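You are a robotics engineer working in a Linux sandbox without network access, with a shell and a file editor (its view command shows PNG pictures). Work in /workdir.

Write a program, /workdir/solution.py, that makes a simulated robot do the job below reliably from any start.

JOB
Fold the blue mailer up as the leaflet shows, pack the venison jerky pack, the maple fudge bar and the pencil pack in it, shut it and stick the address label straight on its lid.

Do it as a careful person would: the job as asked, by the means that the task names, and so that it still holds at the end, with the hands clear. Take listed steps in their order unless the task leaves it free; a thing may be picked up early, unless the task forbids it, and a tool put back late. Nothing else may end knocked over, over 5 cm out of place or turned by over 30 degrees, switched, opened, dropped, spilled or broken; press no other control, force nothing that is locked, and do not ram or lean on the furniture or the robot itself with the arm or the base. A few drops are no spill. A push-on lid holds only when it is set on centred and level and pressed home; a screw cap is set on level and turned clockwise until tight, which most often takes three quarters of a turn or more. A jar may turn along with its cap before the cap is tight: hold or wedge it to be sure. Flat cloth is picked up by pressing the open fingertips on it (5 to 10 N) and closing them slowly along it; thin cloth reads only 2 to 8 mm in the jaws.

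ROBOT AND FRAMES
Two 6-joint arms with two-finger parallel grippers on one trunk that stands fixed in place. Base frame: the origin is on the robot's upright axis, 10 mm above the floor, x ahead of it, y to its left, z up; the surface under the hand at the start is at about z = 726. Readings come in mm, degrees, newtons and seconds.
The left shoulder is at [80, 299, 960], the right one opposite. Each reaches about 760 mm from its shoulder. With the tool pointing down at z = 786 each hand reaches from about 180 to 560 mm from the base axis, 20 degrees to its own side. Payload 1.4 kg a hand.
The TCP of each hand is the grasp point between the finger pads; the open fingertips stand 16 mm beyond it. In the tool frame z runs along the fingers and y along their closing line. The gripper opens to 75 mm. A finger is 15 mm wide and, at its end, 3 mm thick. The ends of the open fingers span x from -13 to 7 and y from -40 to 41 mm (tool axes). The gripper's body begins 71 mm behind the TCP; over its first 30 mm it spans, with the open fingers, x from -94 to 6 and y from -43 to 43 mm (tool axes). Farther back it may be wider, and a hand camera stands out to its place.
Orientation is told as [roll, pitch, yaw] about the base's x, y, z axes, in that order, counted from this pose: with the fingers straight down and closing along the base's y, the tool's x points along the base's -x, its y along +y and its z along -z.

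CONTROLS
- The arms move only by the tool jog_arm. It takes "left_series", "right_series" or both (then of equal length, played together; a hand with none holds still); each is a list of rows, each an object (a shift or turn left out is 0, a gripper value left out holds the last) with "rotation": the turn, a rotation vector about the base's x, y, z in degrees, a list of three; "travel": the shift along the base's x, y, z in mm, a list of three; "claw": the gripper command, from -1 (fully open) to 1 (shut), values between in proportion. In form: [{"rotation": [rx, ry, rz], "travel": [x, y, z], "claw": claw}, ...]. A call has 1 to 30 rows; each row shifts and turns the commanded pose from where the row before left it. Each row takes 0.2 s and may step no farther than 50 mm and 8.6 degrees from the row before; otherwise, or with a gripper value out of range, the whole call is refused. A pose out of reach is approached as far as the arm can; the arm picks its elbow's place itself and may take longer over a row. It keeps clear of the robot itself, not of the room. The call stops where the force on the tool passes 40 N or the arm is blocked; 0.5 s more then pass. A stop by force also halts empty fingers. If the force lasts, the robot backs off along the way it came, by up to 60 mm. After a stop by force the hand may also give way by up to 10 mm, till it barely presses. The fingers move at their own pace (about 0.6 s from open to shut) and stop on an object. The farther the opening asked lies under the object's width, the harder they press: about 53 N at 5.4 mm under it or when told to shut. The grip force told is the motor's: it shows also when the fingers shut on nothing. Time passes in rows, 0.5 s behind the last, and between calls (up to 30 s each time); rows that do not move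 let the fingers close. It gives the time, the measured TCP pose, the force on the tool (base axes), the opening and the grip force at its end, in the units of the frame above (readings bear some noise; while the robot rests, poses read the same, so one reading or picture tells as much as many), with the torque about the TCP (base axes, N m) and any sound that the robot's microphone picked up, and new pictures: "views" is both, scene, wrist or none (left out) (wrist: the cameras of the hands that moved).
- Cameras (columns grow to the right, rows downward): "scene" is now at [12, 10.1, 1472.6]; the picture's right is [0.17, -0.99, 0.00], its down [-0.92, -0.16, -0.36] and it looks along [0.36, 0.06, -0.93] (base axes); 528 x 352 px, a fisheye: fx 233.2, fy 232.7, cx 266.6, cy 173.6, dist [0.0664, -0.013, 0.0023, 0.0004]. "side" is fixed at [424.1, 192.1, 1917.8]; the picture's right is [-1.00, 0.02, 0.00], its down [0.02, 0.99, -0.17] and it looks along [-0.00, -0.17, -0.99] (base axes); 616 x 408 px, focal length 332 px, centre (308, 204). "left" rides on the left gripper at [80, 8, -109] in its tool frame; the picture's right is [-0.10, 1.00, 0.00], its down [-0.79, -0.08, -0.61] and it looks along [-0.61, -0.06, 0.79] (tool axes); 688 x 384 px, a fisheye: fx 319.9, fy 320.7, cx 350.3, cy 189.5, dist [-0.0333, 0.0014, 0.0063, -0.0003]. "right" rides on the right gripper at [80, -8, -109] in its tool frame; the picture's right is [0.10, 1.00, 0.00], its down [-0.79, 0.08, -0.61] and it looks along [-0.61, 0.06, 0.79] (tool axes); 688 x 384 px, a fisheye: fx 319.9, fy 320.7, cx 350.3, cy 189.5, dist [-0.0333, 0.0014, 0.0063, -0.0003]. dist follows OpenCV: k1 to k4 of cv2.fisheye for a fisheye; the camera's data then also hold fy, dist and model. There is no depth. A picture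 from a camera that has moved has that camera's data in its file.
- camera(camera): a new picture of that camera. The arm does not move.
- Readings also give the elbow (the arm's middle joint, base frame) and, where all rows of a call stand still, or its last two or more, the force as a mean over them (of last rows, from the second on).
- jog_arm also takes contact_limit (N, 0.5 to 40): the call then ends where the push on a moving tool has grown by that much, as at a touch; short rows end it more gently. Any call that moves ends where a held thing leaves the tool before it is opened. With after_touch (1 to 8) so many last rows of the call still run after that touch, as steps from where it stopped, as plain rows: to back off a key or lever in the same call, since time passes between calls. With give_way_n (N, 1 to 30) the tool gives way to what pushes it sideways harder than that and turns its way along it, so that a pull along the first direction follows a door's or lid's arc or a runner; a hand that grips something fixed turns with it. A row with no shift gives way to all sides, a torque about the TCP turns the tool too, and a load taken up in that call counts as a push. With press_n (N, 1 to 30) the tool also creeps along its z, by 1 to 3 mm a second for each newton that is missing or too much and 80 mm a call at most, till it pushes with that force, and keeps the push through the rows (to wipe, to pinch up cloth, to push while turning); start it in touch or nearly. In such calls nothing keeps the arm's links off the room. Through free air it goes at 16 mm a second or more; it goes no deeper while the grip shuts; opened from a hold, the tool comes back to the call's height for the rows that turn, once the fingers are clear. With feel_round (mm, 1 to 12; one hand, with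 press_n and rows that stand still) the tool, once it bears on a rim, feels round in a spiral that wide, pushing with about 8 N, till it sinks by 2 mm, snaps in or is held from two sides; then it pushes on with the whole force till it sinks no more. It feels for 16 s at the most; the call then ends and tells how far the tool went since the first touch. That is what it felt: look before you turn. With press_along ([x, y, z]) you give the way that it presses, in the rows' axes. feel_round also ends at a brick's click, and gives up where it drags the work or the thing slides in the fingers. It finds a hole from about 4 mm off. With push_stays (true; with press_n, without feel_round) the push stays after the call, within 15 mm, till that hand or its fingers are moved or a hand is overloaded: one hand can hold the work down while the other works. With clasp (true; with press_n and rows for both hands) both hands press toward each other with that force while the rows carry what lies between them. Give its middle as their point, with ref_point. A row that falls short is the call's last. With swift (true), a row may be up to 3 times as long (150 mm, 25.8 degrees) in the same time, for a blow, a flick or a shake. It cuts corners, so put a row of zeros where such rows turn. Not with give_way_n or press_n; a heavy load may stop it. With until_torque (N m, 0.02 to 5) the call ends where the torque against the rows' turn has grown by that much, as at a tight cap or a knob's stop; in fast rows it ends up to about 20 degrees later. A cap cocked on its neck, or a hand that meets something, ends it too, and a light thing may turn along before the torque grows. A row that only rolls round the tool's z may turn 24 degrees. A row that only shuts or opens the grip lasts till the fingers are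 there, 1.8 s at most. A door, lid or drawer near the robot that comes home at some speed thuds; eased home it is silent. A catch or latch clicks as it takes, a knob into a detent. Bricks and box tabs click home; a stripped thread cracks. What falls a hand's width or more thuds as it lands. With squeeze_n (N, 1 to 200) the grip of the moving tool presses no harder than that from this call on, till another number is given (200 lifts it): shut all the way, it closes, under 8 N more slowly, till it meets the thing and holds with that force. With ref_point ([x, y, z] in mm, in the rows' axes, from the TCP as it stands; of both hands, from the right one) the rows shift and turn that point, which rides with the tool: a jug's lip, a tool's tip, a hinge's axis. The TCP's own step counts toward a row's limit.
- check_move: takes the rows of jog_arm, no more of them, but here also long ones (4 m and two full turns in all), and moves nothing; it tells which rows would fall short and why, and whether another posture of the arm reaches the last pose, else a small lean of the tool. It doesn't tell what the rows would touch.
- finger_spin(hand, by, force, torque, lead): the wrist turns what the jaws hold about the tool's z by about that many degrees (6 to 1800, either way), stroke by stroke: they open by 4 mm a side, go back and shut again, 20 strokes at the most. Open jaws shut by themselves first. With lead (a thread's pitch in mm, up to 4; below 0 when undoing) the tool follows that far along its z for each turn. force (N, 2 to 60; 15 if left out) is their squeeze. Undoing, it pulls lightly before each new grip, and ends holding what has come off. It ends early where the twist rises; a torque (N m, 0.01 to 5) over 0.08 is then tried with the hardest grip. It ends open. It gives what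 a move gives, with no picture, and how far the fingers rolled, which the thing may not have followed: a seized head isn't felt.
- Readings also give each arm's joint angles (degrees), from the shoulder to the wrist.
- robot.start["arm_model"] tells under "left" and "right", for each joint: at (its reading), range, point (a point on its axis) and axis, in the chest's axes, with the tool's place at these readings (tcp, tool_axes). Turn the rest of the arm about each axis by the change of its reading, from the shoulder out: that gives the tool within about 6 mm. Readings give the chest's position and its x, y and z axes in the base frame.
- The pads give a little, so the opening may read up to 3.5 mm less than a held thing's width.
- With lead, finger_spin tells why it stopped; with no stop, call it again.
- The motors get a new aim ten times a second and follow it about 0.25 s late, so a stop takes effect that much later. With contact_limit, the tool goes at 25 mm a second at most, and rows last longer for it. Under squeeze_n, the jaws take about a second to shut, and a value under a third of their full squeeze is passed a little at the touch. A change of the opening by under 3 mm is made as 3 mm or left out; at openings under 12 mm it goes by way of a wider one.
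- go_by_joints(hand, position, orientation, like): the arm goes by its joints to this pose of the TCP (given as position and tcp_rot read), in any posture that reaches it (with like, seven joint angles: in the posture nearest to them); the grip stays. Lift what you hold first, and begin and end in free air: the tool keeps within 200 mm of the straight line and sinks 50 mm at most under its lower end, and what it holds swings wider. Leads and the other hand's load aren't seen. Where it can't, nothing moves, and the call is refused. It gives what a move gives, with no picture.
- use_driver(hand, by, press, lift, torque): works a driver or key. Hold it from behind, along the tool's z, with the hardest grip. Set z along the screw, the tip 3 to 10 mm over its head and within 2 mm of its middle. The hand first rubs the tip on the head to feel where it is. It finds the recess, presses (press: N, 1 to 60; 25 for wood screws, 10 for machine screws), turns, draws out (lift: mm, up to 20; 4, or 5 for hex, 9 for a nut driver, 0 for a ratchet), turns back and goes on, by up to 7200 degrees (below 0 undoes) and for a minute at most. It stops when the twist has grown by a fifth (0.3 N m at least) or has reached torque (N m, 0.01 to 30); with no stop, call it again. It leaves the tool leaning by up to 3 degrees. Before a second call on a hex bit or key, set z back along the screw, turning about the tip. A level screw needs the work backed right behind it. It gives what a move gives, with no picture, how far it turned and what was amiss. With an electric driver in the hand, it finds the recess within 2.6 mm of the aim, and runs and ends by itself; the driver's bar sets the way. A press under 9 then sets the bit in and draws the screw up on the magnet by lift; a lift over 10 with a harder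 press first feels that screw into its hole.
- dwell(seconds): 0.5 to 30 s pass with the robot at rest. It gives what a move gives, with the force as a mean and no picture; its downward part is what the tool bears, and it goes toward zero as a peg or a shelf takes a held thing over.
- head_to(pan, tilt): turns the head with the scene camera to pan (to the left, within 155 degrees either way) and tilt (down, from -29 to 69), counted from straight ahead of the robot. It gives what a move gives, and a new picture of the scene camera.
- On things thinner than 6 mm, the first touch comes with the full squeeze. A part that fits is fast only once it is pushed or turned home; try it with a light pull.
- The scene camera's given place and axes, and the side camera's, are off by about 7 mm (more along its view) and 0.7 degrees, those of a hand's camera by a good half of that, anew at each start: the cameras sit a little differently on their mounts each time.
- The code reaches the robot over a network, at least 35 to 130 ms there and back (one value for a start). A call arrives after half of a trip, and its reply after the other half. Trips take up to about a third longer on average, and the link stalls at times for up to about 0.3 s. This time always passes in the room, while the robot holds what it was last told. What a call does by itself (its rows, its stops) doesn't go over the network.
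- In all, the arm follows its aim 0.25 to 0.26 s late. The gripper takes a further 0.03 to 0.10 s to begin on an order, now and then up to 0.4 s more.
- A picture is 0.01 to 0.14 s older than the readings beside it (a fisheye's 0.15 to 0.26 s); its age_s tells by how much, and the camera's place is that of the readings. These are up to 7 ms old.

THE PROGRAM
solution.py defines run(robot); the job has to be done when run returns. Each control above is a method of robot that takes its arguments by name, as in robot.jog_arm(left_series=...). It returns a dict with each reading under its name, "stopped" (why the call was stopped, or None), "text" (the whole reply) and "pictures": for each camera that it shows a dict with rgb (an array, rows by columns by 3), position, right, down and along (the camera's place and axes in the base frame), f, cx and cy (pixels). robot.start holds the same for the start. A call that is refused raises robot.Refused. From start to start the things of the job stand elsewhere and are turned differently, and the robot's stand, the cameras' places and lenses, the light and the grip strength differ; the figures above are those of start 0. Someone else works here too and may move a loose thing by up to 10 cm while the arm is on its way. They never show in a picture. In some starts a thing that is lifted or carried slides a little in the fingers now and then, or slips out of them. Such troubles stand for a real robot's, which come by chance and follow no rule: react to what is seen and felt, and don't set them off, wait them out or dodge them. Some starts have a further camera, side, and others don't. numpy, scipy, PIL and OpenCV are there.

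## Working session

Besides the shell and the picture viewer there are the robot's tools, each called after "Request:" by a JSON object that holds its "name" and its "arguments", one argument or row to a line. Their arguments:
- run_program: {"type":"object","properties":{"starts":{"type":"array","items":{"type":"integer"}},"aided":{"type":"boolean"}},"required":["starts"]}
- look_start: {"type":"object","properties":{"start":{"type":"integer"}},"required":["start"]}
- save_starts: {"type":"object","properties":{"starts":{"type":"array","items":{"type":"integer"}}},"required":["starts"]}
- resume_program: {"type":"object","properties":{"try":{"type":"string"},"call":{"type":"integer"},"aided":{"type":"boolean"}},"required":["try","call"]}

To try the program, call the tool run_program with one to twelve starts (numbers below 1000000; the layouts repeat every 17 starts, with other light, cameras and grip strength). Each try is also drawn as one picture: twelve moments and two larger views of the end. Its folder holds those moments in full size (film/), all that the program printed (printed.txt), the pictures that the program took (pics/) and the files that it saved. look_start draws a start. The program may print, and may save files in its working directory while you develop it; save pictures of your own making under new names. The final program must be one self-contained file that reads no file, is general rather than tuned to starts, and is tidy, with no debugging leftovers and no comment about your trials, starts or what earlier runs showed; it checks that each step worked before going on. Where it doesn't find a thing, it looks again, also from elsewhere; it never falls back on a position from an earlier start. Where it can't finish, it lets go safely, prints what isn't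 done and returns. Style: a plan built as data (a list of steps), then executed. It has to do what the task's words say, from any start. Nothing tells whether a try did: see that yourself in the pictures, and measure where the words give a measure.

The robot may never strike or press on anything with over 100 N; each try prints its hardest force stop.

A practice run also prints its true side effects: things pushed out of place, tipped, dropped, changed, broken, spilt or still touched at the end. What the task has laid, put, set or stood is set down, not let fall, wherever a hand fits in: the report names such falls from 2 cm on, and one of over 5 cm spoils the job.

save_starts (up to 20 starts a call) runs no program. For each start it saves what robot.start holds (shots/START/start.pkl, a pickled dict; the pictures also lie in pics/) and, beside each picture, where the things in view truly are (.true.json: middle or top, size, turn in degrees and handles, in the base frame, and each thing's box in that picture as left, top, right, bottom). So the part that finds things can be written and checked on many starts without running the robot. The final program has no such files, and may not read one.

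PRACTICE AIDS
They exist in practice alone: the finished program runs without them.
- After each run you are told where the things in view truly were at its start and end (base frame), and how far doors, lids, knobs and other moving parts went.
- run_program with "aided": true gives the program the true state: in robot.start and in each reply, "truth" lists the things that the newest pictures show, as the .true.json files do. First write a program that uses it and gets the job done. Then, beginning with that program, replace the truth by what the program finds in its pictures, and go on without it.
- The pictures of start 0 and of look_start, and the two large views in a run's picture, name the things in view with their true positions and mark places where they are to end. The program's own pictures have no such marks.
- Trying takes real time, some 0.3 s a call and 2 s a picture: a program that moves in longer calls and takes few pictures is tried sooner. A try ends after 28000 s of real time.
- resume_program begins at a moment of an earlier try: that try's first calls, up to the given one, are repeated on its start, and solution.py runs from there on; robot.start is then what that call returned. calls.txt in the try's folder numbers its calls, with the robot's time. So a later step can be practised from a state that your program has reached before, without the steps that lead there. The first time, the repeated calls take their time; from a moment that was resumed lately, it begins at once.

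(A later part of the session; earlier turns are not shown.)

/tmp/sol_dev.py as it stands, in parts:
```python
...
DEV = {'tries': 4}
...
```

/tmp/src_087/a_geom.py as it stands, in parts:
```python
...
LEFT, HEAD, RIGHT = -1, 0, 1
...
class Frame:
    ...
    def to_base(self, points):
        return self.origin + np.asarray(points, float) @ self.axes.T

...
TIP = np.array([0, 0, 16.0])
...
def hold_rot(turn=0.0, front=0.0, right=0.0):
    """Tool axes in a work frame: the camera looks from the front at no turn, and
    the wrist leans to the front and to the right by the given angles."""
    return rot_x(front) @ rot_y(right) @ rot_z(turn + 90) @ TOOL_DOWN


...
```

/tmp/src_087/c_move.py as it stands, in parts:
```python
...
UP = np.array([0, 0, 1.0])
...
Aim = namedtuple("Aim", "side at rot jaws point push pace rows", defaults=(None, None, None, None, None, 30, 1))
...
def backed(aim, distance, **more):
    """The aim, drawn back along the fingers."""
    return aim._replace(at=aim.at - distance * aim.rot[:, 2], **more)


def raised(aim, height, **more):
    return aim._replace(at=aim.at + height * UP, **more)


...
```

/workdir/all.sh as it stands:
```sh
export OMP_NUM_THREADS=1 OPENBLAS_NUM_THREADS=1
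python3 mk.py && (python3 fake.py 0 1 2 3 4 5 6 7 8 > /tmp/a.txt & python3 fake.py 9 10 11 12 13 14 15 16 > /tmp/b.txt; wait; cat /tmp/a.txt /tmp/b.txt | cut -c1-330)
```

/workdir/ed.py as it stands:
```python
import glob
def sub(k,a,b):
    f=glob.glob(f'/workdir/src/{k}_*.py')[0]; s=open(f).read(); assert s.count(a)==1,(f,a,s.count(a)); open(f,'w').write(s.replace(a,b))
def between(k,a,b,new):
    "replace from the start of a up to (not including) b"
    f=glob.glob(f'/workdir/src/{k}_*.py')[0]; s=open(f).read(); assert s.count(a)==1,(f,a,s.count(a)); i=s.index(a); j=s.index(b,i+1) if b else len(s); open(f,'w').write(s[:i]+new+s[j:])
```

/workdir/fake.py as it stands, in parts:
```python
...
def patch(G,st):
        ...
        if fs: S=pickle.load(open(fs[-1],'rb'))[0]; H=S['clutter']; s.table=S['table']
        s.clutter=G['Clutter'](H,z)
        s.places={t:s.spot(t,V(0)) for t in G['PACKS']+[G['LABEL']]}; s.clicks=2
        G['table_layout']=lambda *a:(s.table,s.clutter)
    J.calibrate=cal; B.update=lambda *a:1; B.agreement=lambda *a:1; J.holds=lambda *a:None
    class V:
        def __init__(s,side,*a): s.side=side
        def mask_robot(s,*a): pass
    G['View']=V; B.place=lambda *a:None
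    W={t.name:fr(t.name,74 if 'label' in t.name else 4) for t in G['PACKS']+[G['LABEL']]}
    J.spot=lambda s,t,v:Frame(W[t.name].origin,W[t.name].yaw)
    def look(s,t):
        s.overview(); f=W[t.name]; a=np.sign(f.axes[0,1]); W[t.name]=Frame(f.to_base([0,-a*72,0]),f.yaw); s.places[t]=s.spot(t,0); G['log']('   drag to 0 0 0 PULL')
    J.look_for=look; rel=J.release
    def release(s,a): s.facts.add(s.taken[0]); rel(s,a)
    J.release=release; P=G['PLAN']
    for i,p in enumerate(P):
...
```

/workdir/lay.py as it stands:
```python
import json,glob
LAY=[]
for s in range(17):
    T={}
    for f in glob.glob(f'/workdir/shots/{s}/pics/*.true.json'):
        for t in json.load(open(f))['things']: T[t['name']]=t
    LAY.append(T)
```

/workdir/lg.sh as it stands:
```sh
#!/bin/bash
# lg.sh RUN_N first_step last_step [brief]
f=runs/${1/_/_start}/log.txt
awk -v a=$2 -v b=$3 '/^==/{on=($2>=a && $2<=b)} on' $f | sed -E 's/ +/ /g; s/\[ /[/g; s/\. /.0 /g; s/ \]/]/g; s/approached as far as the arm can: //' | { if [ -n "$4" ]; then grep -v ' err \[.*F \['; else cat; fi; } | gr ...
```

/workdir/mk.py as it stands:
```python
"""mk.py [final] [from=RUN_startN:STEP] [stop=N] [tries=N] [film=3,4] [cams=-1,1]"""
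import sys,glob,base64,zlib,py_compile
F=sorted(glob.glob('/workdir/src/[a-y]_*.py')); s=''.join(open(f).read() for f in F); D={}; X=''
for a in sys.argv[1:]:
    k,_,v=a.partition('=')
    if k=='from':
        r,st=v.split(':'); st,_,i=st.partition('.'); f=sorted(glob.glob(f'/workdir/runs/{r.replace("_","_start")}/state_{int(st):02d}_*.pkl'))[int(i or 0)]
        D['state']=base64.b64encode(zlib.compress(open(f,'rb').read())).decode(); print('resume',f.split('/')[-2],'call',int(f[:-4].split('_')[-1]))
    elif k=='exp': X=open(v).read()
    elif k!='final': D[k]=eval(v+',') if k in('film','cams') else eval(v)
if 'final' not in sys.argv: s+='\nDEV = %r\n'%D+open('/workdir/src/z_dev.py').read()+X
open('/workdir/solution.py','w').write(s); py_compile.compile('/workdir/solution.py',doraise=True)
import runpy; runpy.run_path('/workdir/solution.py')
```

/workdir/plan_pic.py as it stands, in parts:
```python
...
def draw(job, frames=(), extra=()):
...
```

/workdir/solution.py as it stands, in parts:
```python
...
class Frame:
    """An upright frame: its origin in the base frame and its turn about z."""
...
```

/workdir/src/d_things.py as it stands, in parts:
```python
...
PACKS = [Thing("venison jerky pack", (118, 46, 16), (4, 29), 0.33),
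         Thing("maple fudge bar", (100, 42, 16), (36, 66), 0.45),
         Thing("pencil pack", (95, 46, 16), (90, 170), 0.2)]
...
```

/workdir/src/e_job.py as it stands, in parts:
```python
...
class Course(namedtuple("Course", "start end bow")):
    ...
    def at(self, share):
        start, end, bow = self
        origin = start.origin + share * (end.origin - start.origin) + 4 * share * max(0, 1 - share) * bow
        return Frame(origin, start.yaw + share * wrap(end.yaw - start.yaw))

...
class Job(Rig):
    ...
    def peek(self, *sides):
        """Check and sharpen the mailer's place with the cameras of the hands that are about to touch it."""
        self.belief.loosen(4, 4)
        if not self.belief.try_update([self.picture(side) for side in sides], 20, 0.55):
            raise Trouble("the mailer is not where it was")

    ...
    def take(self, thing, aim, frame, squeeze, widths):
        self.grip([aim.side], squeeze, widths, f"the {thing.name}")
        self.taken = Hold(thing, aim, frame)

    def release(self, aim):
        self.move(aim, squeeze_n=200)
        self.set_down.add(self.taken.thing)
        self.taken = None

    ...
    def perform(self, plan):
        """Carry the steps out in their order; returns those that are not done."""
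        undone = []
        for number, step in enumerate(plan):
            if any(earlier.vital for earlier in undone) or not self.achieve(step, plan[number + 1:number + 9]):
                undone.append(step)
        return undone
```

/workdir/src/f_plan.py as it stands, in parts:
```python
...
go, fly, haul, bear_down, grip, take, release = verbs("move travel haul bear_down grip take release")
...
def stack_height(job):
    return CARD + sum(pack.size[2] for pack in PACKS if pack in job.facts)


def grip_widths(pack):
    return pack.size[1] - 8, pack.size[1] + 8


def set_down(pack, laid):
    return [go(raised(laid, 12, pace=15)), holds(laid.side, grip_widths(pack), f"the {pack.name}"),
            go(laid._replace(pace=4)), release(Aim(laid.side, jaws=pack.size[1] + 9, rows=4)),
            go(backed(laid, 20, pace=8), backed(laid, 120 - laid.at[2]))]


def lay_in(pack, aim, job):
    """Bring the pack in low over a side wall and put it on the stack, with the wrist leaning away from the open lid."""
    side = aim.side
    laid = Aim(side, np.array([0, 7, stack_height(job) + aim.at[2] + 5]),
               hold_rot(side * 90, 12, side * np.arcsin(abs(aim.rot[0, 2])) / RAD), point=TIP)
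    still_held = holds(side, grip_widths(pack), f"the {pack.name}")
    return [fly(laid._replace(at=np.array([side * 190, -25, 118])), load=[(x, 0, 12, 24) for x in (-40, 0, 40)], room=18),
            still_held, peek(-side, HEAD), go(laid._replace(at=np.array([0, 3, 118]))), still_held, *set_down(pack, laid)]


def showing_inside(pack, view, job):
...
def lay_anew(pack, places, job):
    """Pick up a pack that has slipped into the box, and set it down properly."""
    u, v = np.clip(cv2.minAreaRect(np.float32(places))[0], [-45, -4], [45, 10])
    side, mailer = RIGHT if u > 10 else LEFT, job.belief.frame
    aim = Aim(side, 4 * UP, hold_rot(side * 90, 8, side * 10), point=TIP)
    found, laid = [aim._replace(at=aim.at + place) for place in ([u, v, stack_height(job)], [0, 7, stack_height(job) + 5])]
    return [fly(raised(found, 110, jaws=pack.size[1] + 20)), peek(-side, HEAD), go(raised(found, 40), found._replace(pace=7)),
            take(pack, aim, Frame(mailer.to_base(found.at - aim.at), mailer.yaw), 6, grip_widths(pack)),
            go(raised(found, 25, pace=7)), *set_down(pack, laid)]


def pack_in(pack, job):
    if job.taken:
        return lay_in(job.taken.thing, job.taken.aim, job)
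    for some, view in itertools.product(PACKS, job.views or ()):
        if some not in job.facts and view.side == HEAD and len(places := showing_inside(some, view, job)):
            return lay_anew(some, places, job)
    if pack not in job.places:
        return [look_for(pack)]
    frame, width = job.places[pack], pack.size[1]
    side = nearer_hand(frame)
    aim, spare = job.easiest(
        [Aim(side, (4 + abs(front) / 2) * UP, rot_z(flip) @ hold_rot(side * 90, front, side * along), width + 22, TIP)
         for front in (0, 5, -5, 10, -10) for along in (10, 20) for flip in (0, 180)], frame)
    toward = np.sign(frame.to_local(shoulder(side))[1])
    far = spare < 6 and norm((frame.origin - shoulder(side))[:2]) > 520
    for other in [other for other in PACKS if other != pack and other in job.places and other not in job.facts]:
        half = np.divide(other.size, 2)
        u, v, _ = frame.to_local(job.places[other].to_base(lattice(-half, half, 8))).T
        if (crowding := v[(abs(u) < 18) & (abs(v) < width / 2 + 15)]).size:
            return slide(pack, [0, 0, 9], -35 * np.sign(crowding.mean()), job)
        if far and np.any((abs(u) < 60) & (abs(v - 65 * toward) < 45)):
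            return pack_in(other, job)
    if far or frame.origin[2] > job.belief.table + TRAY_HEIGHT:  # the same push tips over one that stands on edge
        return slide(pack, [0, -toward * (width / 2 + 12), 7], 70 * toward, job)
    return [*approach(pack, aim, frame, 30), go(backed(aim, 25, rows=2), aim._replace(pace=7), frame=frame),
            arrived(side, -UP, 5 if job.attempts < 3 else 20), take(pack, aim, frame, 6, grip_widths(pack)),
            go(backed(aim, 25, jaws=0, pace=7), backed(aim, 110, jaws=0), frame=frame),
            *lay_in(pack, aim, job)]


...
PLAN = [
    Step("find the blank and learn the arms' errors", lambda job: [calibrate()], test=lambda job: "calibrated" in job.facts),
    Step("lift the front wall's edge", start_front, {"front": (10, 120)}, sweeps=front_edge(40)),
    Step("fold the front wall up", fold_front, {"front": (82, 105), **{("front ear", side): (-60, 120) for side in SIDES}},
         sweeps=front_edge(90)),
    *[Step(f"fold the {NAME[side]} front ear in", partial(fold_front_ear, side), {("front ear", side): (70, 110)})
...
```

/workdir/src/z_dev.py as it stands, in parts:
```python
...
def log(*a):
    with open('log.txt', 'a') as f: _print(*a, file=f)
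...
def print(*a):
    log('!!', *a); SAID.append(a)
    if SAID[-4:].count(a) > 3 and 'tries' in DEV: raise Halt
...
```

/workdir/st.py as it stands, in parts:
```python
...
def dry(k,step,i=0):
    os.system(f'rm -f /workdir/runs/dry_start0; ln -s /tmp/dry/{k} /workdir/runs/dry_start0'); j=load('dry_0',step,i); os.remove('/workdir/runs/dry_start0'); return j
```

```bash
cd /workdir && sed -i "s/    G\['View'\]=V; /    G['View']=V; G['showing_inside']=lambda *a:[]; /" fake.py && bash all.sh | grep -v "Not done" | uniq | sed -E 's/ calls.*cpu//; s/ <(9|11) 1[0-9]>//g' | cut -c1-200; cat > exp/t2.py <<'EOF'
def experiment(job):
    play=job.play; done={}; job.views=None
    def P(rows,**k):
        rows=list(rows)
        if job.taken and job.taken[0] in PACKS and len(rows)>3:
            i=PACKS.index(job.taken[0]); done[i]=done.get(i,0)+1; s=job.taken[1].side
            if done[i]==DEV['drops'][i][0]:
                n=int(len(rows)*DEV['drops'][i][1]); play(rows[:n],**k); w=job.arms[s].wanted; log('!! DROP')
                play([{s:w._replace(jaws=55)}]*2+[{s:w}]*4); return rows[n:] and play(rows[n:],**k)
        play(rows,**k)
    Job.play=lambda self,rows,**k:P(rows,**k)
    for step in job.perform(PLAN[DEV.get('at',13):]): print('Not done:', step.name)
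EOF
python3 mk.py from=088_2012:13 exp=exp/t2.py "drops=[(3,1),(3,0.85),(2,0.6)]" stop=16 tries=9
```

```text
0 28  3:(368,45,-84) 9:(390,-5,-85H) 16:(423,21,-85)
1 22  3:(361,-13,-91) 16:(417,-7,-90)
2 51  1:(368,-118,-106) 4:(354,-114,-104) 7:(356,-59,-78) 9:(361,-120,-90H) 11:(411,-73,-100) 21:(411,-74,-70)
3 23  3:(376,26,-87) 16:(421,23,-86)
4 12  13:(0,0,PULL)
5 22  4:(346,53,-90) 16:(419,23,-86)
6 43  1:(387,-12,-93) 2:(357,-65,-98) 11:(411,-49,-100) 21:(450,-28,-80)
7 33  3:(356,-62,-95) 9:(382,-64,-121H) 11:(413,-26,-101) 21:(445,-16,-84)
8 46  1:(382,-36,-125) 3:(333,-82,-102) 6:(316,-70,-96) 9:(374,-96,-114H) 11:(406,33,-100) 21:(406,32,-79)
9 19  4:(403,-19,-90) 15:(0,0,PULL) <16 18>
10 35  1:(399,-27,-93) 9:(406,-28,-110H) 11:(414,-30,-101) 21:(415,-29,-72)
11 42  1:(340,67,-120) 3:(334,68,-80) 9:(377,-7,-109H) 11:(379,89,-94) 16:(423,22,-85)
12 80  1:(303,-88,-119) 1:(301,-84,-120) 2:(323,-115,-122) 3:(311,99,-74) 3:(342,109,-65) 4:(286,79,-106) 9:(374,80,-106H) 11:(414,-33,-101) 21:(447,-19,-85)
13 28  1:(352,-93,-101) 9:(355,-97,-92H) 16:(416,-10,-90)
14 31  4:(373,-50,-96) 9:(358,-84,-90H) 11:(412,-55,-100) 21:(412,-55,-70)
15 14  15:(0,0,PULL)
16 29  1:(337,-62,-103) 3:(344,-26,-92) 16:(417,-7,-90)
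resume 088_start2012 call 286
```

```bash
cd /workdir && sed -n 23,33p fake.py | cut -c1-330; cp solution.py /tmp/sol_t2.py; cat > /tmp/q6.py <<'EOF'
from plan_pic import *
a=dry(12,3); b=dry(11,1)
A=draw(a,[a.belief.frame,Frame([311,99,733],-74)]); B=draw(b,[b.belief.frame,Frame([340,67,736],-120)])
cv2.imwrite('v/a.png',cv2.resize(np.hstack([A,B]),None,fx=.6,fy=.6,interpolation=cv2.INTER_AREA))
EOF
./py /tmp/q6.py
```

```text
    L=LAY[st]; J,B,Frame,lat=G['Job'],G['Belief'],G['Frame'],G['lattice']; z=L['blue mailer']['centre'][2]-1
    fr=lambda n,h=0:Frame([*L[n]['centre'][:2],z+h],L[n]['yaw'])
    def cal(s):
        s.overview(); s.belief.mean[84:88]=[*fr('blue mailer').origin,L['blue mailer']['yaw']]; s.facts.add('calibrated'); s.earlier=s.belief.mean.copy(); e=EDGE.get(st,212); x=LEAF.get(st,780)
        s.table=np.float32([[e,-700],[900,-700],[900,700],[e,700]])
        M=G['MAP']; H=np.zeros(M.shape[:2])
        def box(F,lo,hi,h): p=F.to_local(M)[...,:2]; H[((p>lo)&(p<hi)).all(-1)]=h
        box(fr('maple fudge bar'),[-88,-138],[88,138],20); box(fr('address label'),[-58,-18],[90,125],82); box(fr('address label'),[-58,-48],[75,110],82); box(Frame([x,20 if st==12 else 200,0],13 if st==12 else 0),[0,-320 if st==12 else -430],[300,0],260)
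        fs=sorted(f for f in glob.glob('/workdir/runs/0[7-9]*_start*/state_01_*') if int(f.split('_start')[1].split('/')[0])%17==st and f>'/workdir/runs/075')
        if fs: S=pickle.load(open(fs[-1],'rb'))[0]; H=S['clutter']; s.table=S['table']
        s.clutter=G['Clutter'](H,z)
```

View /workdir/v/a.png

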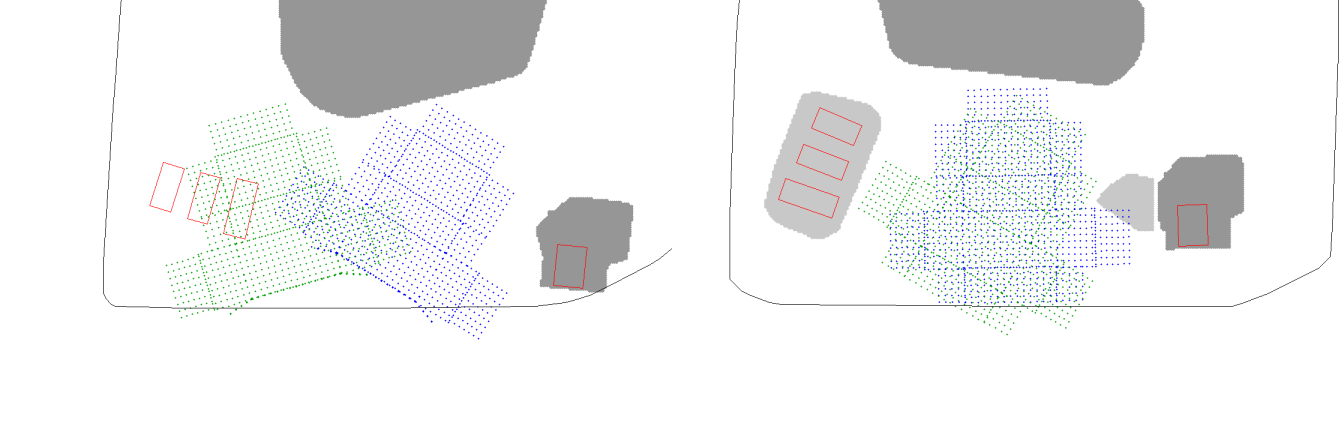

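```bash
cd /workdir && sed -i "s/H=S\['clutter'\]; s.table=S\['table'\]/H=S['clutter']; s.table=S['table']; H[H==20]=0; box(fr('maple fudge bar'),[-84,-134],[84,134],20)/" fake.py && python3 mk.py && export OMP_NUM_THREADS=1 && (python3 fake.py 12 1 & python3 fake.py 11 8 13; wait) | grep -v "Not done" | uniq | sed -E 's/ calls.*cpu//; s/ <(9|11) 1[0-9]>//g' | cut -c1-200; python3 mk.py from=088_2012:13 exp=exp/t2.py "drops=[(3,1),(3,0.85),(2,0.6)]" stop=16 tries=9
```

```text
12 52  1:(308,-120,-118) 3:(289,-120,-79) 4:(298,-117,-114) 9:(285,-107,-111) 9:(381,-156,-121H) 11:(412,-81,-101) 21:(412,-79,-65)
1 39  1:(361,-104,-103) 3:(343,-96,-102) 9:(356,-105,-92H) 11:(412,-48,-101) 21:(412,-48,-70)
11 16  16:(418,-5,-90)
8 41  1:(386,-35,-130) 3:(326,-76,-99) 9:(379,-98,-115H) 11:(408,17,-100) 21:(413,20,-80)
13 36  1:(349,-100,-100) 7:(364,-51,-77) 9:(365,-117,-89H) 16:(418,-6,-90)
resume 088_start2012 call 286
```

Request:
{"name": "resume_program", "arguments": {
  "try": "088_start2012",
  "call": 286,
  "aided": true
}}

```text
start 2012: the program ran to its end; ended at 770 s after 137 calls; force stops 0; side effects: camp jerky was dropped, not set down; camp fudge was dropped, not set down; venison jerky pack was let fall 8 cm into its place; maple fudge bar was let fall 6 cm into its place; picture: runs/089_start2012/film.png
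truly, at the start (base frame, mm): blue mailer middle [341.0, -70.0, 741.0], turned -107.0 degrees; venison jerky pack middle [508.0, 330.0, 751.0], turned -39.0 degrees; blue mailer inside top [344.0, -71.0, 742.0], turned -107.0 degrees; maple fudge bar middle [561.0, 390.0, 751.0], turned -41.0 degrees; pencil pack middle [613.0, 450.0, 751.0], turned -43.0 degrees; address label middle [393.0, -436.0, 814.0], turned -71.0 degrees; blue mailer front wall middle [250.0, -42.0, 741.0], turned to -0.0 degrees (shut 90.0, open 0.0); blue mailer right front ear middle [214.0, -158.0, 741.0], turned to -0.0 degrees (shut 90.0, open 0.0); blue mailer left front ear middle [287.0, 74.0, 741.0], turned to -0.0 degrees (shut 90.0, open 0.0); blue mailer right outer wall middle [300.0, -199.0, 741.0], turned to -0.0 degrees (shut 90.0, open 0.0); blue mailer left outer wall middle [381.0, 59.0, 741.0], turned to -0.0 degrees (shut 90.0, open 0.0); blue mailer back wall middle [432.0, -99.0, 741.0], turned to -0.0 degrees (shut 90.0, open 0.0); blue mailer right wall top middle [288.0, -237.0, 741.0], turned to 0.0 degrees (shut 90.0, open 0.0); blue mailer left wall top middle [393.0, 97.0, 741.0], turned to 0.0 degrees (shut 90.0, open 0.0); blue mailer right back ear middle [394.0, -214.0, 741.0], turned to 0.0 degrees (shut 90.0, open 0.0); blue mailer left back ear middle [467.0, 17.0, 741.0], turned to 0.0 degrees (shut 90.0, open 0.0)
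truly, at the end (base frame, mm): blue mailer middle [400.0, -56.0, 741.0], turned -96.0 degrees; venison jerky pack middle [411.0, -53.0, 750.0], turned -98.0 degrees; blue mailer inside top [404.0, -56.0, 742.0], turned -96.0 degrees; maple fudge bar middle [405.0, -42.0, 766.0], turned -93.0 degrees; pencil pack middle [411.0, -59.0, 782.0], turned -97.0 degrees; address label middle [393.0, -436.0, 814.0], turned -71.0 degrees; label feeder middle [432.0, -422.0, 777.0], turned -71.0 degrees; blue mailer right lid wing middle [448.0, -176.0, 871.0], turned to -0.0 degrees (shut 90.0, open 0.0); blue mailer left lid wing middle [474.0, 51.0, 871.0], turned to -1.3 degrees (shut 90.0, open 0.0); blue mailer left wall top middle [410.0, 39.0, 814.0], turned to 90.6 degrees (shut 90.0, open 0.0); blue mailer right wall top middle [389.0, -150.0, 813.0], turned to 92.3 degrees (shut 90.0, open 0.0); blue mailer left front ear middle [377.0, 42.0, 776.0], turned to 89.5 degrees (shut 90.0, open 0.0); blue mailer left outer wall middle [411.0, 42.0, 777.0], turned to 89.6 degrees (shut 90.0, open 0.0); blue mailer right outer wall middle [389.0, -154.0, 777.0], turned to 89.6 degrees (shut 90.0, open 0.0); blue mailer left inner wall middle [410.0, 35.0, 778.0], turned to 88.9 degrees (shut 90.0, open 0.0); blue mailer right inner wall middle [389.0, -147.0, 777.0], turned to 87.1 degrees (shut 90.0, open 0.0)
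truly, parts that move: blue mailer front wall turns from 90 (shut) to 0 (open) degrees: -0 at the start, -0 to 150.8 on the way, 89.2 at the end; blue mailer right front ear turns from 90 (shut) to 0 (open) degrees: -0 at the start, -42.5 to 144.1 on the way, 89.5 at the end; blue mailer left front ear turns from 90 (shut) to 0 (open) degrees: -0 at the start, -42.5 to 143.5 on the way, 89.5 at the end; blue mailer right outer wall turns from 90 (shut) to 0 (open) degrees: -0 at the start, -0 to 90.3 on the way, 89.6 at the end; blue mailer left outer wall turns from 90 (shut) to 0 (open) degrees: -0 at the start, -0 to 90.3 on the way, 89.6 at the end; blue mailer back wall turns from 90 (shut) to 0 (open) degrees: -0 at the start, -0 to 92.3 on the way, 89.5 at the end; blue mailer right wall top turns from 90 (shut) to 0 (open) degrees: 0 at the start, 0 to 99.2 on the way, 92.3 at the end; blue mailer left wall top turns from 90 (shut) to 0 (open) degrees: 0 at the start, 0 to 93.1 on the way, 90.6 at the end
```

```bash
cd /workdir && ./lg.sh 089_2012 13 15 b | grep -v "spot\|spare\|peek" | cut -c1-120
```

```text
== 13 pack the venison jerky pack call 292 t572
 298 veni[509, 330, 751] y-40 t0
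 300 veni[495, 343, 861] y-40 t0
 301 veni[402, 131, 859] y-98 t12
 304 veni[400, -59, 860] y-98 t12
!! DROP
 305 veni[402, -59, 750] y-99 t0
!! pack the venison jerky pack: the left hand does not hold the venison jerky pack
 313 inspect 0.92 [397.6 -56.5 737.6 -98.0] err [-1.4 0.5 -2.4 0.0] fit 0.85
== 13 pack the venison jerky pack call 313 t604
 317 veni[399, -57, 750] y-99 t0 blue[396, -54, 741] y-98 t0
 318 blue[398, -54, 741] y-98 t0
 320 veni[396, -54, 770] y-99 t1 blue[397, -54, 741] y-98 t0
 321 veni[407, -51, 765] y-99 t1 blue[397, -54, 743] y-98 t2
 322 veni[409, -52, 753] y-99 t1 blue[398, -54, 742] y-98 t2
 323 veni[408, -52, 751] y-99 t1 blue[398, -55, 742] y-98 t1
 324 veni[410, -53, 750] y-98 t0 blue[399, -56, 741] y-97 t0
 330 inspect 0.93 [397.4 -56.0 737.6 -96.5] err [-1.6 -0.0 -2.4 0.5] fit 0.86
== 14 pack the maple fudge bar call 330 t628
 336 trea[560, 390, 744] y-41 t0 mapl[562, 392, 751] y-42 t0
 338 mapl[547, 405, 861] y-42 t0
 339 mapl[397, 134, 861] y-97 t12
 342 mapl[399, 0, 860] y-97 t12
!! DROP
 343 mapl[394, -6, 794] y-103 t35
!! pack the maple fudge bar: the left hand does not hold the maple fudge bar
 352 inspect 0.91 [397.3 -55.5 737.6 -96.5] err [-1.7 0.5 -2.4 0.5] fit 0.81
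== 14 pack the maple fudge bar call 352 t660
 356 mapl[396, -8, 794] y-100 t35
 357 mapl[398, -8, 794] y-94 t35
 359 mapl[399, -9, 818] y-94 t35
 360 mapl[405, -51, 812] y-94 t35 veni[410, -53, 751] y-98 t1 blue[399, -56, 742] y-97 t1
 361 mapl[404, -50, 798] y-94 t34
 362 mapl[405, -42, 766] y-93 t0 veni[410, -53, 750] y-98 t0 blue[400, -56, 741] y-96 t0
 363 veni[411, -53, 750] y-98 t0
 369 inspect 0.93 [397.8 -55.3 737.6 -96.3] err [-2.2 0.7 -2.4 -0.3] fit 0.85
== 15 pack the pencil pack call 369 t685
 375 penc[614, 450, 754] y-44 t0
 377 penc[573, 460, 853] y-44 t0
 378 penc[490, 207, 867] y-80 t1
!! DROP
 379 penc[490, 206, 747] y-76 t0 heard thud
!! pack the pencil pack: the left hand does not hold the pencil pack
 388 inspect 0.93 [397.4 -56.0 737.6 -96.3] err [-2.6 -0.0 -2.4 -0.3] fit 0.86
== 15 pack the pencil pack call 388 t715
!! pack the pencil pack: the pencil pack is not where it was
 401 inspect 0.93 [397.6 -55.8 737.6 -96.3] err [-2.4 0.2 -2.4 -0.3] fit 0.86
== 15 pack the pencil pack call 401 t741
 407 penc[492, 207, 747] y-76 t0
 409 penc[487, 225, 855] y-77 t0
 410 penc[398, 132, 855] y-97 t12
 413 penc[402, -58, 856] y-97 t12
 414 penc[408, -59, 790] y-96 t12
 415 penc[410, -58, 785] y-97 t9
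 416 penc[411, -59, 782] y-97 t0
 423 inspect 0.92 [397.7 -55.8 737.6 -96.3] err [-2.3 0.2 -2.4 -0.3] fit 0.86
```

```bash
cd /workdir && cat > /tmp/e1.py <<'EOF'
from ed import *
between('f','def set_down(pack, laid):','def lay_in(','')
sub('f','''            still_held, peek(-side, HEAD), go(laid._replace(at=np.array([0, 3, 118]))), still_held, *set_down(pack, laid)]''',
'''            still_held, peek(-side, HEAD), go(laid._replace(at=np.array([0, 3, 118]))), still_held,
            go(raised(laid, 12, pace=15)), still_held, go(laid._replace(pace=4)),
            release(Aim(side, jaws=pack.size[1] + 9, rows=4)), go(backed(laid, 20, pace=8), backed(laid, 120 - laid.at[2]))]''')
between('f','    aim = Aim(side, 4 * UP, hold_rot(side * 90, 8','def pack_in(','''    aim, foot = Aim(side, 4 * UP, hold_rot(side * 90, 8, side * 10), point=TIP), np.array([u, v, stack_height(job)])
    found = aim._replace(at=foot + aim.at)
    return [fly(raised(found, 110, jaws=pack.size[1] + 20)), peek(-side, HEAD), go(raised(found, 40), found._replace(pace=7)),
            take(pack, aim, Frame(mailer.to_base(foot), mailer.yaw), 6, grip_widths(pack)),
            go(raised(found, 25, pace=7), raised(found, 125 - foot[2])), *lay_in(pack, aim, job)]


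''')
EOF
./py /tmp/e1.py; python3 mk.py from=088_2012:13 exp=exp/t2.py "drops=[(3,0.85),(3,1),(3,0.6)]" stop=16 tries=9
```

```text
resume 088_start2012 call 286
```

Request:
{"name": "resume_program", "arguments": {
  "try": "088_start2012",
  "call": 286,
  "aided": true
}}

```text
start 2012: the program ran to its end; ended at 775 s after 147 calls; force stops 0; side effects: camp fudge was dropped, not set down; venison jerky pack was let fall 4 cm into its place; maple fudge bar was let fall 8 cm into its place; picture: runs/090_start2012/film.png
truly, at the start (base frame, mm): blue mailer middle [341.0, -70.0, 741.0], turned -107.0 degrees; venison jerky pack middle [508.0, 330.0, 751.0], turned -39.0 degrees; blue mailer inside top [344.0, -71.0, 742.0], turned -107.0 degrees; maple fudge bar middle [561.0, 390.0, 751.0], turned -41.0 degrees; pencil pack middle [613.0, 450.0, 751.0], turned -43.0 degrees; address label middle [393.0, -436.0, 814.0], turned -71.0 degrees; blue mailer front wall middle [250.0, -42.0, 741.0], turned to -0.0 degrees (shut 90.0, open 0.0); blue mailer right front ear middle [214.0, -158.0, 741.0], turned to -0.0 degrees (shut 90.0, open 0.0); blue mailer left front ear middle [287.0, 74.0, 741.0], turned to -0.0 degrees (shut 90.0, open 0.0); blue mailer right outer wall middle [300.0, -199.0, 741.0], turned to -0.0 degrees (shut 90.0, open 0.0); blue mailer left outer wall middle [381.0, 59.0, 741.0], turned to -0.0 degrees (shut 90.0, open 0.0); blue mailer back wall middle [432.0, -99.0, 741.0], turned to -0.0 degrees (shut 90.0, open 0.0); blue mailer right wall top middle [288.0, -237.0, 741.0], turned to 0.0 degrees (shut 90.0, open 0.0); blue mailer left wall top middle [393.0, 97.0, 741.0], turned to 0.0 degrees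 (shut 90.0, open 0.0); blue mailer right back ear middle [394.0, -214.0, 741.0], turned to 0.0 degrees (shut 90.0, open 0.0); blue mailer left back ear middle [467.0, 17.0, 741.0], turned to 0.0 degrees (shut 90.0, open 0.0)
truly, at the end (base frame, mm): blue mailer middle [400.0, -55.0, 741.0], turned -99.0 degrees; venison jerky pack middle [407.0, -36.0, 750.0], turned -91.0 degrees; blue mailer inside top [404.0, -56.0, 742.0], turned -99.0 degrees; maple fudge bar middle [405.0, -52.0, 766.0], turned -98.0 degrees; pencil pack middle [404.0, -33.0, 782.0], turned -93.0 degrees; address label middle [393.0, -436.0, 814.0], turned -71.0 degrees; label feeder middle [432.0, -422.0, 777.0], turned -71.0 degrees; blue mailer right lid wing middle [444.0, -177.0, 871.0], turned to -0.0 degrees (shut 90.0, open 0.0); blue mailer left lid wing middle [479.0, 49.0, 871.0], turned to -1.3 degrees (shut 90.0, open 0.0); blue mailer right wall top middle [386.0, -149.0, 813.0], turned to 92.3 degrees (shut 90.0, open 0.0); blue mailer left wall top middle [415.0, 39.0, 814.0], turned to 90.5 degrees (shut 90.0, open 0.0); blue mailer right outer wall middle [386.0, -152.0, 777.0], turned to 89.6 degrees (shut 90.0, open 0.0); blue mailer left outer wall middle [415.0, 42.0, 777.0], turned to 89.6 degrees (shut 90.0, open 0.0); blue mailer right inner wall middle [387.0, -145.0, 777.0], turned to 87.2 degrees (shut 90.0, open 0.0); blue mailer left inner wall middle [414.0, 35.0, 778.0], turned to 88.9 degrees (shut 90.0, open 0.0); treat tray middle [560.0, 390.0, 744.0], turned -41.0 degrees
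truly, parts that move: blue mailer front wall turns from 90 (shut) to 0 (open) degrees: -0 at the start, -0 to 89.3 on the way, 89.3 at the end; blue mailer right front ear turns from 90 (shut) to 0 (open) degrees: -0 at the start, -0 to 89.5 on the way, 89.5 at the end; blue mailer left front ear turns from 90 (shut) to 0 (open) degrees: -0 at the start, -0 to 89.5 on the way, 89.5 at the end; blue mailer right outer wall turns from 90 (shut) to 0 (open) degrees: -0 at the start, -0 to 89.6 on the way, 89.6 at the end; blue mailer left outer wall turns from 90 (shut) to 0 (open) degrees: -0 at the start, -0 to 89.6 on the way, 89.6 at the end; blue mailer back wall turns from 90 (shut) to 0 (open) degrees: -0 at the start, -0 to 90 on the way, 89.4 at the end; blue mailer right wall top turns from 90 (shut) to 0 (open) degrees: 0 at the start, 0 to 92.4 on the way, 92.3 at the end; blue mailer left wall top turns from 90 (shut) to 0 (open) degrees: 0 at the start, 0 to 90.6 on the way, 90.5 at the end
```

```bash
cd /workdir && ./lg.sh 090_2012 13 15 b | grep -v "spot\|spare\|peek\|inspect" | cut -c1-110 | head -70
```

```text
== 13 pack the venison jerky pack call 292 t572
 300 veni[494, 343, 860] y-40 t0
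 301 veni[402, 131, 857] y-98 t12
 304 veni[403, -5, 858] y-98 t12
!! DROP
 305 veni[402, -9, 787] y-100 t41 blue[399, -56, 741] y-98 t0
!! pack the venison jerky pack: the left hand does not hold the venison jerky pack
== 13 pack the venison jerky pack call 314 t605
 318 veni[403, -9, 787] y-100 t41 blue[400, -56, 741] y-98 t0 ['stopped in row 4 (left hand): the arm was bloc
!! pack the venison jerky pack: stopped in row 4 (left hand): the arm was blocked (forearm on something outsid
 320 veni[404, -9, 787] y-100 t41 blue[402, -56, 741] y-99 t0
== 13 pack the venison jerky pack call 327 t622
 331 veni[404, -10, 786] y-98 t40 blue[401, -55, 741] y-98 t0 l=-5
 332 veni[408, -11, 786] y-97 t40 blue[404, -56, 741] y-98 t0 l=-3
 334 veni[409, -12, 906] y-97 t40
 335 veni[398, 138, 897] y-93 t40
 338 veni[399, -55, 895] y-92 t41
 339 veni[402, -54, 801] y-92 t41
 340 veni[404, -54, 788] y-92 t40
 341 veni[410, -37, 750] y-91 t0 blue[403, -56, 741] y-98 t0
 342 veni[409, -36, 750] y-91 t0 blue[401, -55, 741] y-98 t0
== 14 pack the maple fudge bar call 348 t653
 354 trea[560, 390, 744] y-41 t0 mapl[562, 392, 751] y-42 t0
 356 mapl[545, 404, 856] y-42 t0
 357 mapl[400, 133, 861] y-99 t12
 360 mapl[401, -58, 860] y-99 t12
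!! DROP
 361 mapl[404, -58, 766] y-96 t0 veni[409, -36, 750] y-90 t0
!! pack the maple fudge bar: the left hand does not hold the maple fudge bar
== 14 pack the maple fudge bar call 369 t684
 373 veni[409, -36, 750] y-91 t0
 374 mapl[400, -57, 766] y-98 t0 veni[407, -36, 750] y-91 t0 blue[400, -55, 741] y-99 t0
 376 mapl[399, -55, 875] y-98 t0
 377 mapl[401, 137, 863] y-98 t4
 380 mapl[399, -55, 861] y-99 t3
 381 mapl[404, -53, 784] y-98 t4
 382 mapl[404, -52, 771] y-98 t4
 383 mapl[405, -52, 766] y-98 t0
== 15 pack the pencil pack call 390 t713
 396 penc[615, 450, 754] y-43 t0
 398 penc[572, 461, 853] y-44 t0
 399 penc[401, 127, 858] y-99 t2
 402 penc[402, 17, 857] y-99 t2
!! DROP
 403 penc[400, 7, 806] y-99 t31
 404 penc[400, 6, 805] y-99 t31
!! pack the pencil pack: the left hand does not hold the pencil pack
== 15 pack the pencil pack call 412 t745
 417 penc[403, 5, 805] y-96 t30
 419 penc[403, 4, 895] y-96 t31
 420 penc[399, 150, 885] y-93 t31
 423 penc[398, -42, 886] y-94 t31
 424 penc[402, -42, 822] y-93 t31
 425 penc[403, -42, 811] y-93 t31
 426 penc[404, -33, 782] y-93 t0
```

```bash
cd /workdir && cat > /tmp/e1.py <<'EOF'
from ed import *
sub('f','hold_rot(side * 90, 8, side * 10), point=TIP), np.array','hold_rot(side * 90, 10 + 0.4 * v, side * 10), point=TIP), np.array')
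EOF
./py /tmp/e1.py; python3 mk.py tries=9; cp -r src /tmp/src_091
```

```text
(no output)
```

Request:
{"name": "run_program", "arguments": {
  "starts": [2000,2001,2007,2011,2004,2010,2013,2014,2015,2016,2018,2025],
  "aided": true
}}

```text
start 2000: the program ran to its end; ended at 882 s after 451 calls; force stops 0; side effects: none; picture: runs/091_start2000/film.png
truly, at the start (base frame, mm): blue mailer middle [352.0, -4.0, 728.0], turned -89.0 degrees; venison jerky pack middle [437.0, 415.0, 739.0], turned -109.0 degrees; blue mailer inside top [356.0, -4.0, 730.0], turned -89.0 degrees; maple fudge bar middle [512.0, 386.0, 739.0], turned -111.0 degrees; pencil pack middle [586.0, 357.0, 739.0], turned -113.0 degrees; address label middle [381.0, -385.0, 802.0], turned -88.0 degrees; blue mailer front wall middle [256.0, -6.0, 728.0], turned to 0.0 degrees (shut 90.0, open 0.0); blue mailer right front ear middle [260.0, -127.0, 728.0], turned to -0.0 degrees (shut 90.0, open 0.0); blue mailer left front ear middle [255.0, 116.0, 728.0], turned to -0.0 degrees (shut 90.0, open 0.0); blue mailer right outer wall middle [354.0, -139.0, 728.0], turned to -0.0 degrees (shut 90.0, open 0.0); blue mailer left outer wall middle [349.0, 131.0, 728.0], turned to -0.0 degrees (shut 90.0, open 0.0); blue mailer back wall middle [447.0, -2.0, 728.0], turned to -0.0 degrees (shut 90.0, open 0.0); blue mailer right wall top middle [355.0, -179.0, 728.0], turned to 0.0 degrees (shut 90.0, open 0.0); blue mailer left wall top middle [348.0, 171.0, 728.0], turned to 0.0 degrees (shut 90.0, open 0.0); blue mailer right back ear middle [448.0, -123.0, 728.0], turned to 0.0 degrees (shut 90.0, open 0.0); blue mailer left back ear middle [443.0, 119.0, 728.0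], turned to 0.0 degrees (shut 90.0, open 0.0)
truly, at the end (base frame, mm): blue mailer middle [420.0, -13.0, 728.0], turned -89.0 degrees; venison jerky pack middle [428.0, -14.0, 738.0], turned 91.0 degrees; blue mailer inside top [424.0, -12.0, 730.0], turned -89.0 degrees; maple fudge bar middle [428.0, -13.0, 754.0], turned 91.0 degrees; pencil pack middle [428.0, -14.0, 770.0], turned 91.0 degrees; address label middle [420.0, -35.0, 801.0], turned -89.0 degrees; label feeder middle [422.0, -384.0, 764.0], turned -88.0 degrees; treat tray middle [513.0, 385.0, 731.0], turned -111.0 degrees; blue mailer left wall top middle [418.0, 83.0, 801.0], turned to 93.4 degrees (shut 90.0, open 0.0); blue mailer right wall top middle [422.0, -108.0, 801.0], turned to 91.0 degrees (shut 90.0, open 0.0); blue mailer left outer wall middle [418.0, 86.0, 765.0], turned to 89.6 degrees (shut 90.0, open 0.0); blue mailer left front ear middle [385.0, 82.0, 764.0], turned to 89.5 degrees (shut 90.0, open 0.0); blue mailer right outer wall middle [422.0, -111.0, 765.0], turned to 89.6 degrees (shut 90.0, open 0.0); blue mailer left lid wing middle [420.0, 75.0, 772.0], turned to 89.2 degrees (shut 90.0, open 0.0); blue mailer right front ear middle [389.0, -108.0, 764.0], turned to 89.5 degrees (shut 90.0, open 0.0); blue mailer left inner wall middle [418.0, 79.0, 765.0], turned to 86.1 degrees (shut 90.0, open 0.0)
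truly, parts that move: blue mailer front wall turns from 90 (shut) to 0 (open) degrees: 0 at the start, 0 to 147 on the way, 89.3 at the end; blue mailer right front ear turns from 90 (shut) to 0 (open) degrees: -0 at the start, -27.9 to 143.7 on the way, 89.5 at the end; blue mailer left front ear turns from 90 (shut) to 0 (open) degrees: -0 at the start, -27.9 to 143.8 on the way, 89.5 at the end; blue mailer right outer wall turns from 90 (shut) to 0 (open) degrees: -0 at the start, -0 to 90.3 on the way, 89.6 at the end; blue mailer left outer wall turns from 90 (shut) to 0 (open) degrees: -0 at the start, -0 to 90.3 on the way, 89.6 at the end; blue mailer back wall turns from 90 (shut) to 0 (open) degrees: -0 at the start, -0 to 92.3 on the way, 91 at the end; blue mailer right wall top turns from 90 (shut) to 0 (open) degrees: 0 at the start, 0 to 98.8 on the way, 91 at the end; blue mailer left wall top turns from 90 (shut) to 0 (open) degrees: 0 at the start, 0 to 94.4 on the way, 93.4 at the end

start 2001: the program ran to its end; ended at 1253 s after 621 calls; force stops 1, the hardest at 40 N; side effects: none; picture: runs/091_start2001/film.png
truly, at the start (base frame, mm): blue mailer middle [262.0, -180.0, 739.0], turned -84.0 degrees; venison jerky pack middle [415.0, 198.0, 750.0], turned -14.0 degrees; blue mailer inside top [266.0, -179.0, 741.0], turned -84.0 degrees; maple fudge bar middle [437.0, 275.0, 750.0], turned -16.0 degrees; pencil pack middle [460.0, 352.0, 750.0], turned -18.0 degrees; address label middle [295.0, -488.0, 813.0], turned -96.0 degrees; blue mailer back wall middle [357.0, -169.0, 739.0], turned to -0.0 degrees (shut 90.0, open 0.0); blue mailer right back ear middle [369.0, -290.0, 739.0], turned to 0.0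 degrees (shut 90.0, open 0.0); blue mailer lid middle [450.0, -158.0, 739.0], turned to -0.0 degrees (shut 90.0, open 0.0); blue mailer left inner wall middle [238.0, 33.0, 739.0], turned to 0.0 degrees (shut 90.0, open 0.0); blue mailer right lid wing middle [463.0, -272.0, 739.0], turned to 0.0 degrees (shut 90.0, open 0.0); blue mailer left wall top middle [242.0, -6.0, 739.0], turned to 0.0 degrees (shut 90.0, open 0.0); blue mailer right outer wall middle [277.0, -314.0, 739.0], turned to -0.0 degrees (shut 90.0, open 0.0); blue mailer left back ear middle [342.0, -48.0, 739.0], turned to 0.0 degrees (shut 90.0, open 0.0); blue mailer left outer wall middle [247.0, -46.0, 739.0], turned to -0.0 degrees (shut 90.0, open 0.0); blue mailer right wall top middle [281.0, -353.0, 739.0], turned to 0.0 degrees (shut 90.0, open 0.0)
truly, at the end (base frame, mm): blue mailer middle [420.0, -15.0, 739.0], turned -86.0 degrees; venison jerky pack middle [427.0, -15.0, 749.0], turned -86.0 degrees; blue mailer inside top [424.0, -15.0, 741.0], turned -86.0 degrees; maple fudge bar middle [423.0, -15.0, 765.0], turned -86.0 degrees; pencil pack middle [426.0, -16.0, 781.0], turned -86.0 degrees; address label middle [419.0, -41.0, 812.0], turned -88.0 degrees; treat tray middle [437.0, 275.0, 742.0], turned -16.0 degrees; label feeder middle [335.0, -492.0, 775.0], turned -96.0 degrees; blue mailer right wall top middle [426.0, -110.0, 812.0], turned to 90.4 degrees (shut 90.0, open 0.0); blue mailer left wall top middle [414.0, 80.0, 812.0], turned to 89.0 degrees (shut 90.0, open 0.0); blue mailer right front ear middle [393.0, -112.0, 775.0], turned to 89.5 degrees (shut 90.0, open 0.0); blue mailer right outer wall middle [426.0, -113.0, 776.0], turned to 89.6 degrees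 (shut 90.0, open 0.0); blue mailer left outer wall middle [413.0, 83.0, 776.0], turned to 89.6 degrees (shut 90.0, open 0.0); blue mailer right lid wing middle [427.0, -102.0, 783.0], turned to 89.2 degrees (shut 90.0, open 0.0); blue mailer right inner wall middle [426.0, -106.0, 776.0], turned to 89.0 degrees (shut 90.0, open 0.0); blue mailer left front ear middle [381.0, 78.0, 775.0], turned to 89.5 degrees (shut 90.0, open 0.0)
truly, parts that move: blue mailer back wall turns from 90 (shut) to 0 (open) degrees: -0 at the start, -0.1 to 92.3 on the way, 91 at the end; blue mailer right back ear turns from 90 (shut) to 0 (open) degrees: 0 at the start, 0 to 147.2 on the way, 89.5 at the end; blue mailer lid turns from 90 (shut) to 0 (open) degrees: -0 at the start, -1 to 91.5 on the way, 91.3 at the end; blue mailer left inner wall turns from 90 (shut) to 0 (open) degrees: 0 at the start, 0 to 110.8 on the way, 90.5 at the end; blue mailer right lid wing turns from 90 (shut) to 0 (open) degrees: 0 at the start, -1.5 to 91.7 on the way, 89.2 at the end; blue mailer left wall top turns from 90 (shut) to 0 (open) degrees: 0 at the start, 0 to 92.9 on the way, 89 at the end; blue mailer right outer wall turns from 90 (shut) to 0 (open) degrees: -0 at the start, -0.4 to 90.3 on the way, 89.6 at the end; blue mailer left back ear turns from 90 (shut) to 0 (open) degrees: 0 at the start, 0 to 144.8 on the way, 89.5 at the end

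start 2007: the program ran to its end; ended at 978 s after 493 calls; force stops 0; side effects: none; picture: runs/091_start2007/film.png
truly, at the start (base frame, mm): blue mailer middle [377.0, -14.0, 736.0], turned -138.0 degrees; venison jerky pack middle [362.0, 382.0, 746.0], turned -142.0 degrees; blue mailer inside top [380.0, -17.0, 737.0], turned -138.0 degrees; maple fudge bar middle [410.0, 317.0, 746.0], turned -144.0 degrees; pencil pack middle [457.0, 253.0, 746.0], turned -146.0 degrees; address label middle [345.0, -442.0, 809.0], turned -89.0 degrees; label feeder middle [386.0, -442.0, 772.0], turned -89.0 degrees; blue mailer right lid wing middle [420.0, -231.0, 736.0], turned to 0.0 degrees (shut 90.0, open 0.0); treat tray middle [410.0, 317.0, 739.0], turned -144.0 degrees; blue mailer right back ear middle [351.0, -166.0, 736.0], turned to 0.0 degrees (shut 90.0, open 0.0); blue mailer tuck flap middle [565.0, -221.0, 736.0], turned to -0.0 degrees (shut 90.0, open 0.0); blue mailer right inner wall middle [219.0, -158.0, 736.0], turned to 0.0 degrees (shut 90.0, open 0.0); blue mailer lid middle [505.0, -155.0, 736.0], turned to -0.0 degrees (shut 90.0, open 0.0); blue mailer right wall top middle [248.0, -132.0, 736.0], turned to 0.0 degrees (shut 90.0, open 0.0); blue mailer right outer wall middle [277.0, -105.0, 736.0], turned to -0.0 degrees (shut 90.0, open 0.0); blue mailer back wall middle [441.0, -85.0, 736.0], turned to -0.0 degrees (shut 90.0, open 0.0)
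truly, at the end (base frame, mm): blue mailer middle [422.0, -16.0, 736.0], turned -91.0 degrees; venison jerky pack middle [430.0, -17.0, 745.0], turned 90.0 degrees; blue mailer inside top [426.0, -16.0, 737.0], turned -91.0 degrees; maple fudge bar middle [429.0, -18.0, 761.0], turned 90.0 degrees; pencil pack middle [428.0, -21.0, 777.0], turned 89.0 degrees; address label middle [421.0, -41.0, 808.0], turned -92.0 degrees; label feeder middle [386.0, -442.0, 772.0], turned -89.0 degrees; treat tray middle [410.0, 317.0, 739.0], turned -144.0 degrees; blue mailer left wall top middle [423.0, 80.0, 809.0], turned to 93.3 degrees (shut 90.0, open 0.0); blue mailer right wall top middle [421.0, -111.0, 809.0], turned to 91.3 degrees (shut 90.0, open 0.0); blue mailer left outer wall middle [423.0, 83.0, 773.0], turned to 89.6 degrees (shut 90.0, open 0.0); blue mailer left front ear middle [390.0, 80.0, 771.0], turned to 89.5 degrees (shut 90.0, open 0.0); blue mailer left lid wing middle [425.0, 72.0, 779.0], turned to 89.0 degrees (shut 90.0, open 0.0); blue mailer left inner wall middle [423.0, 76.0, 772.0], turned to 86.3 degrees (shut 90.0, open 0.0); blue mailer right outer wall middle [421.0, -114.0, 773.0], turned to 89.6 degrees (shut 90.0, open 0.0); blue mailer right front ear middle [388.0, -110.0, 771.0], turned to 89.5 degrees (shut 90.0, open 0.0)
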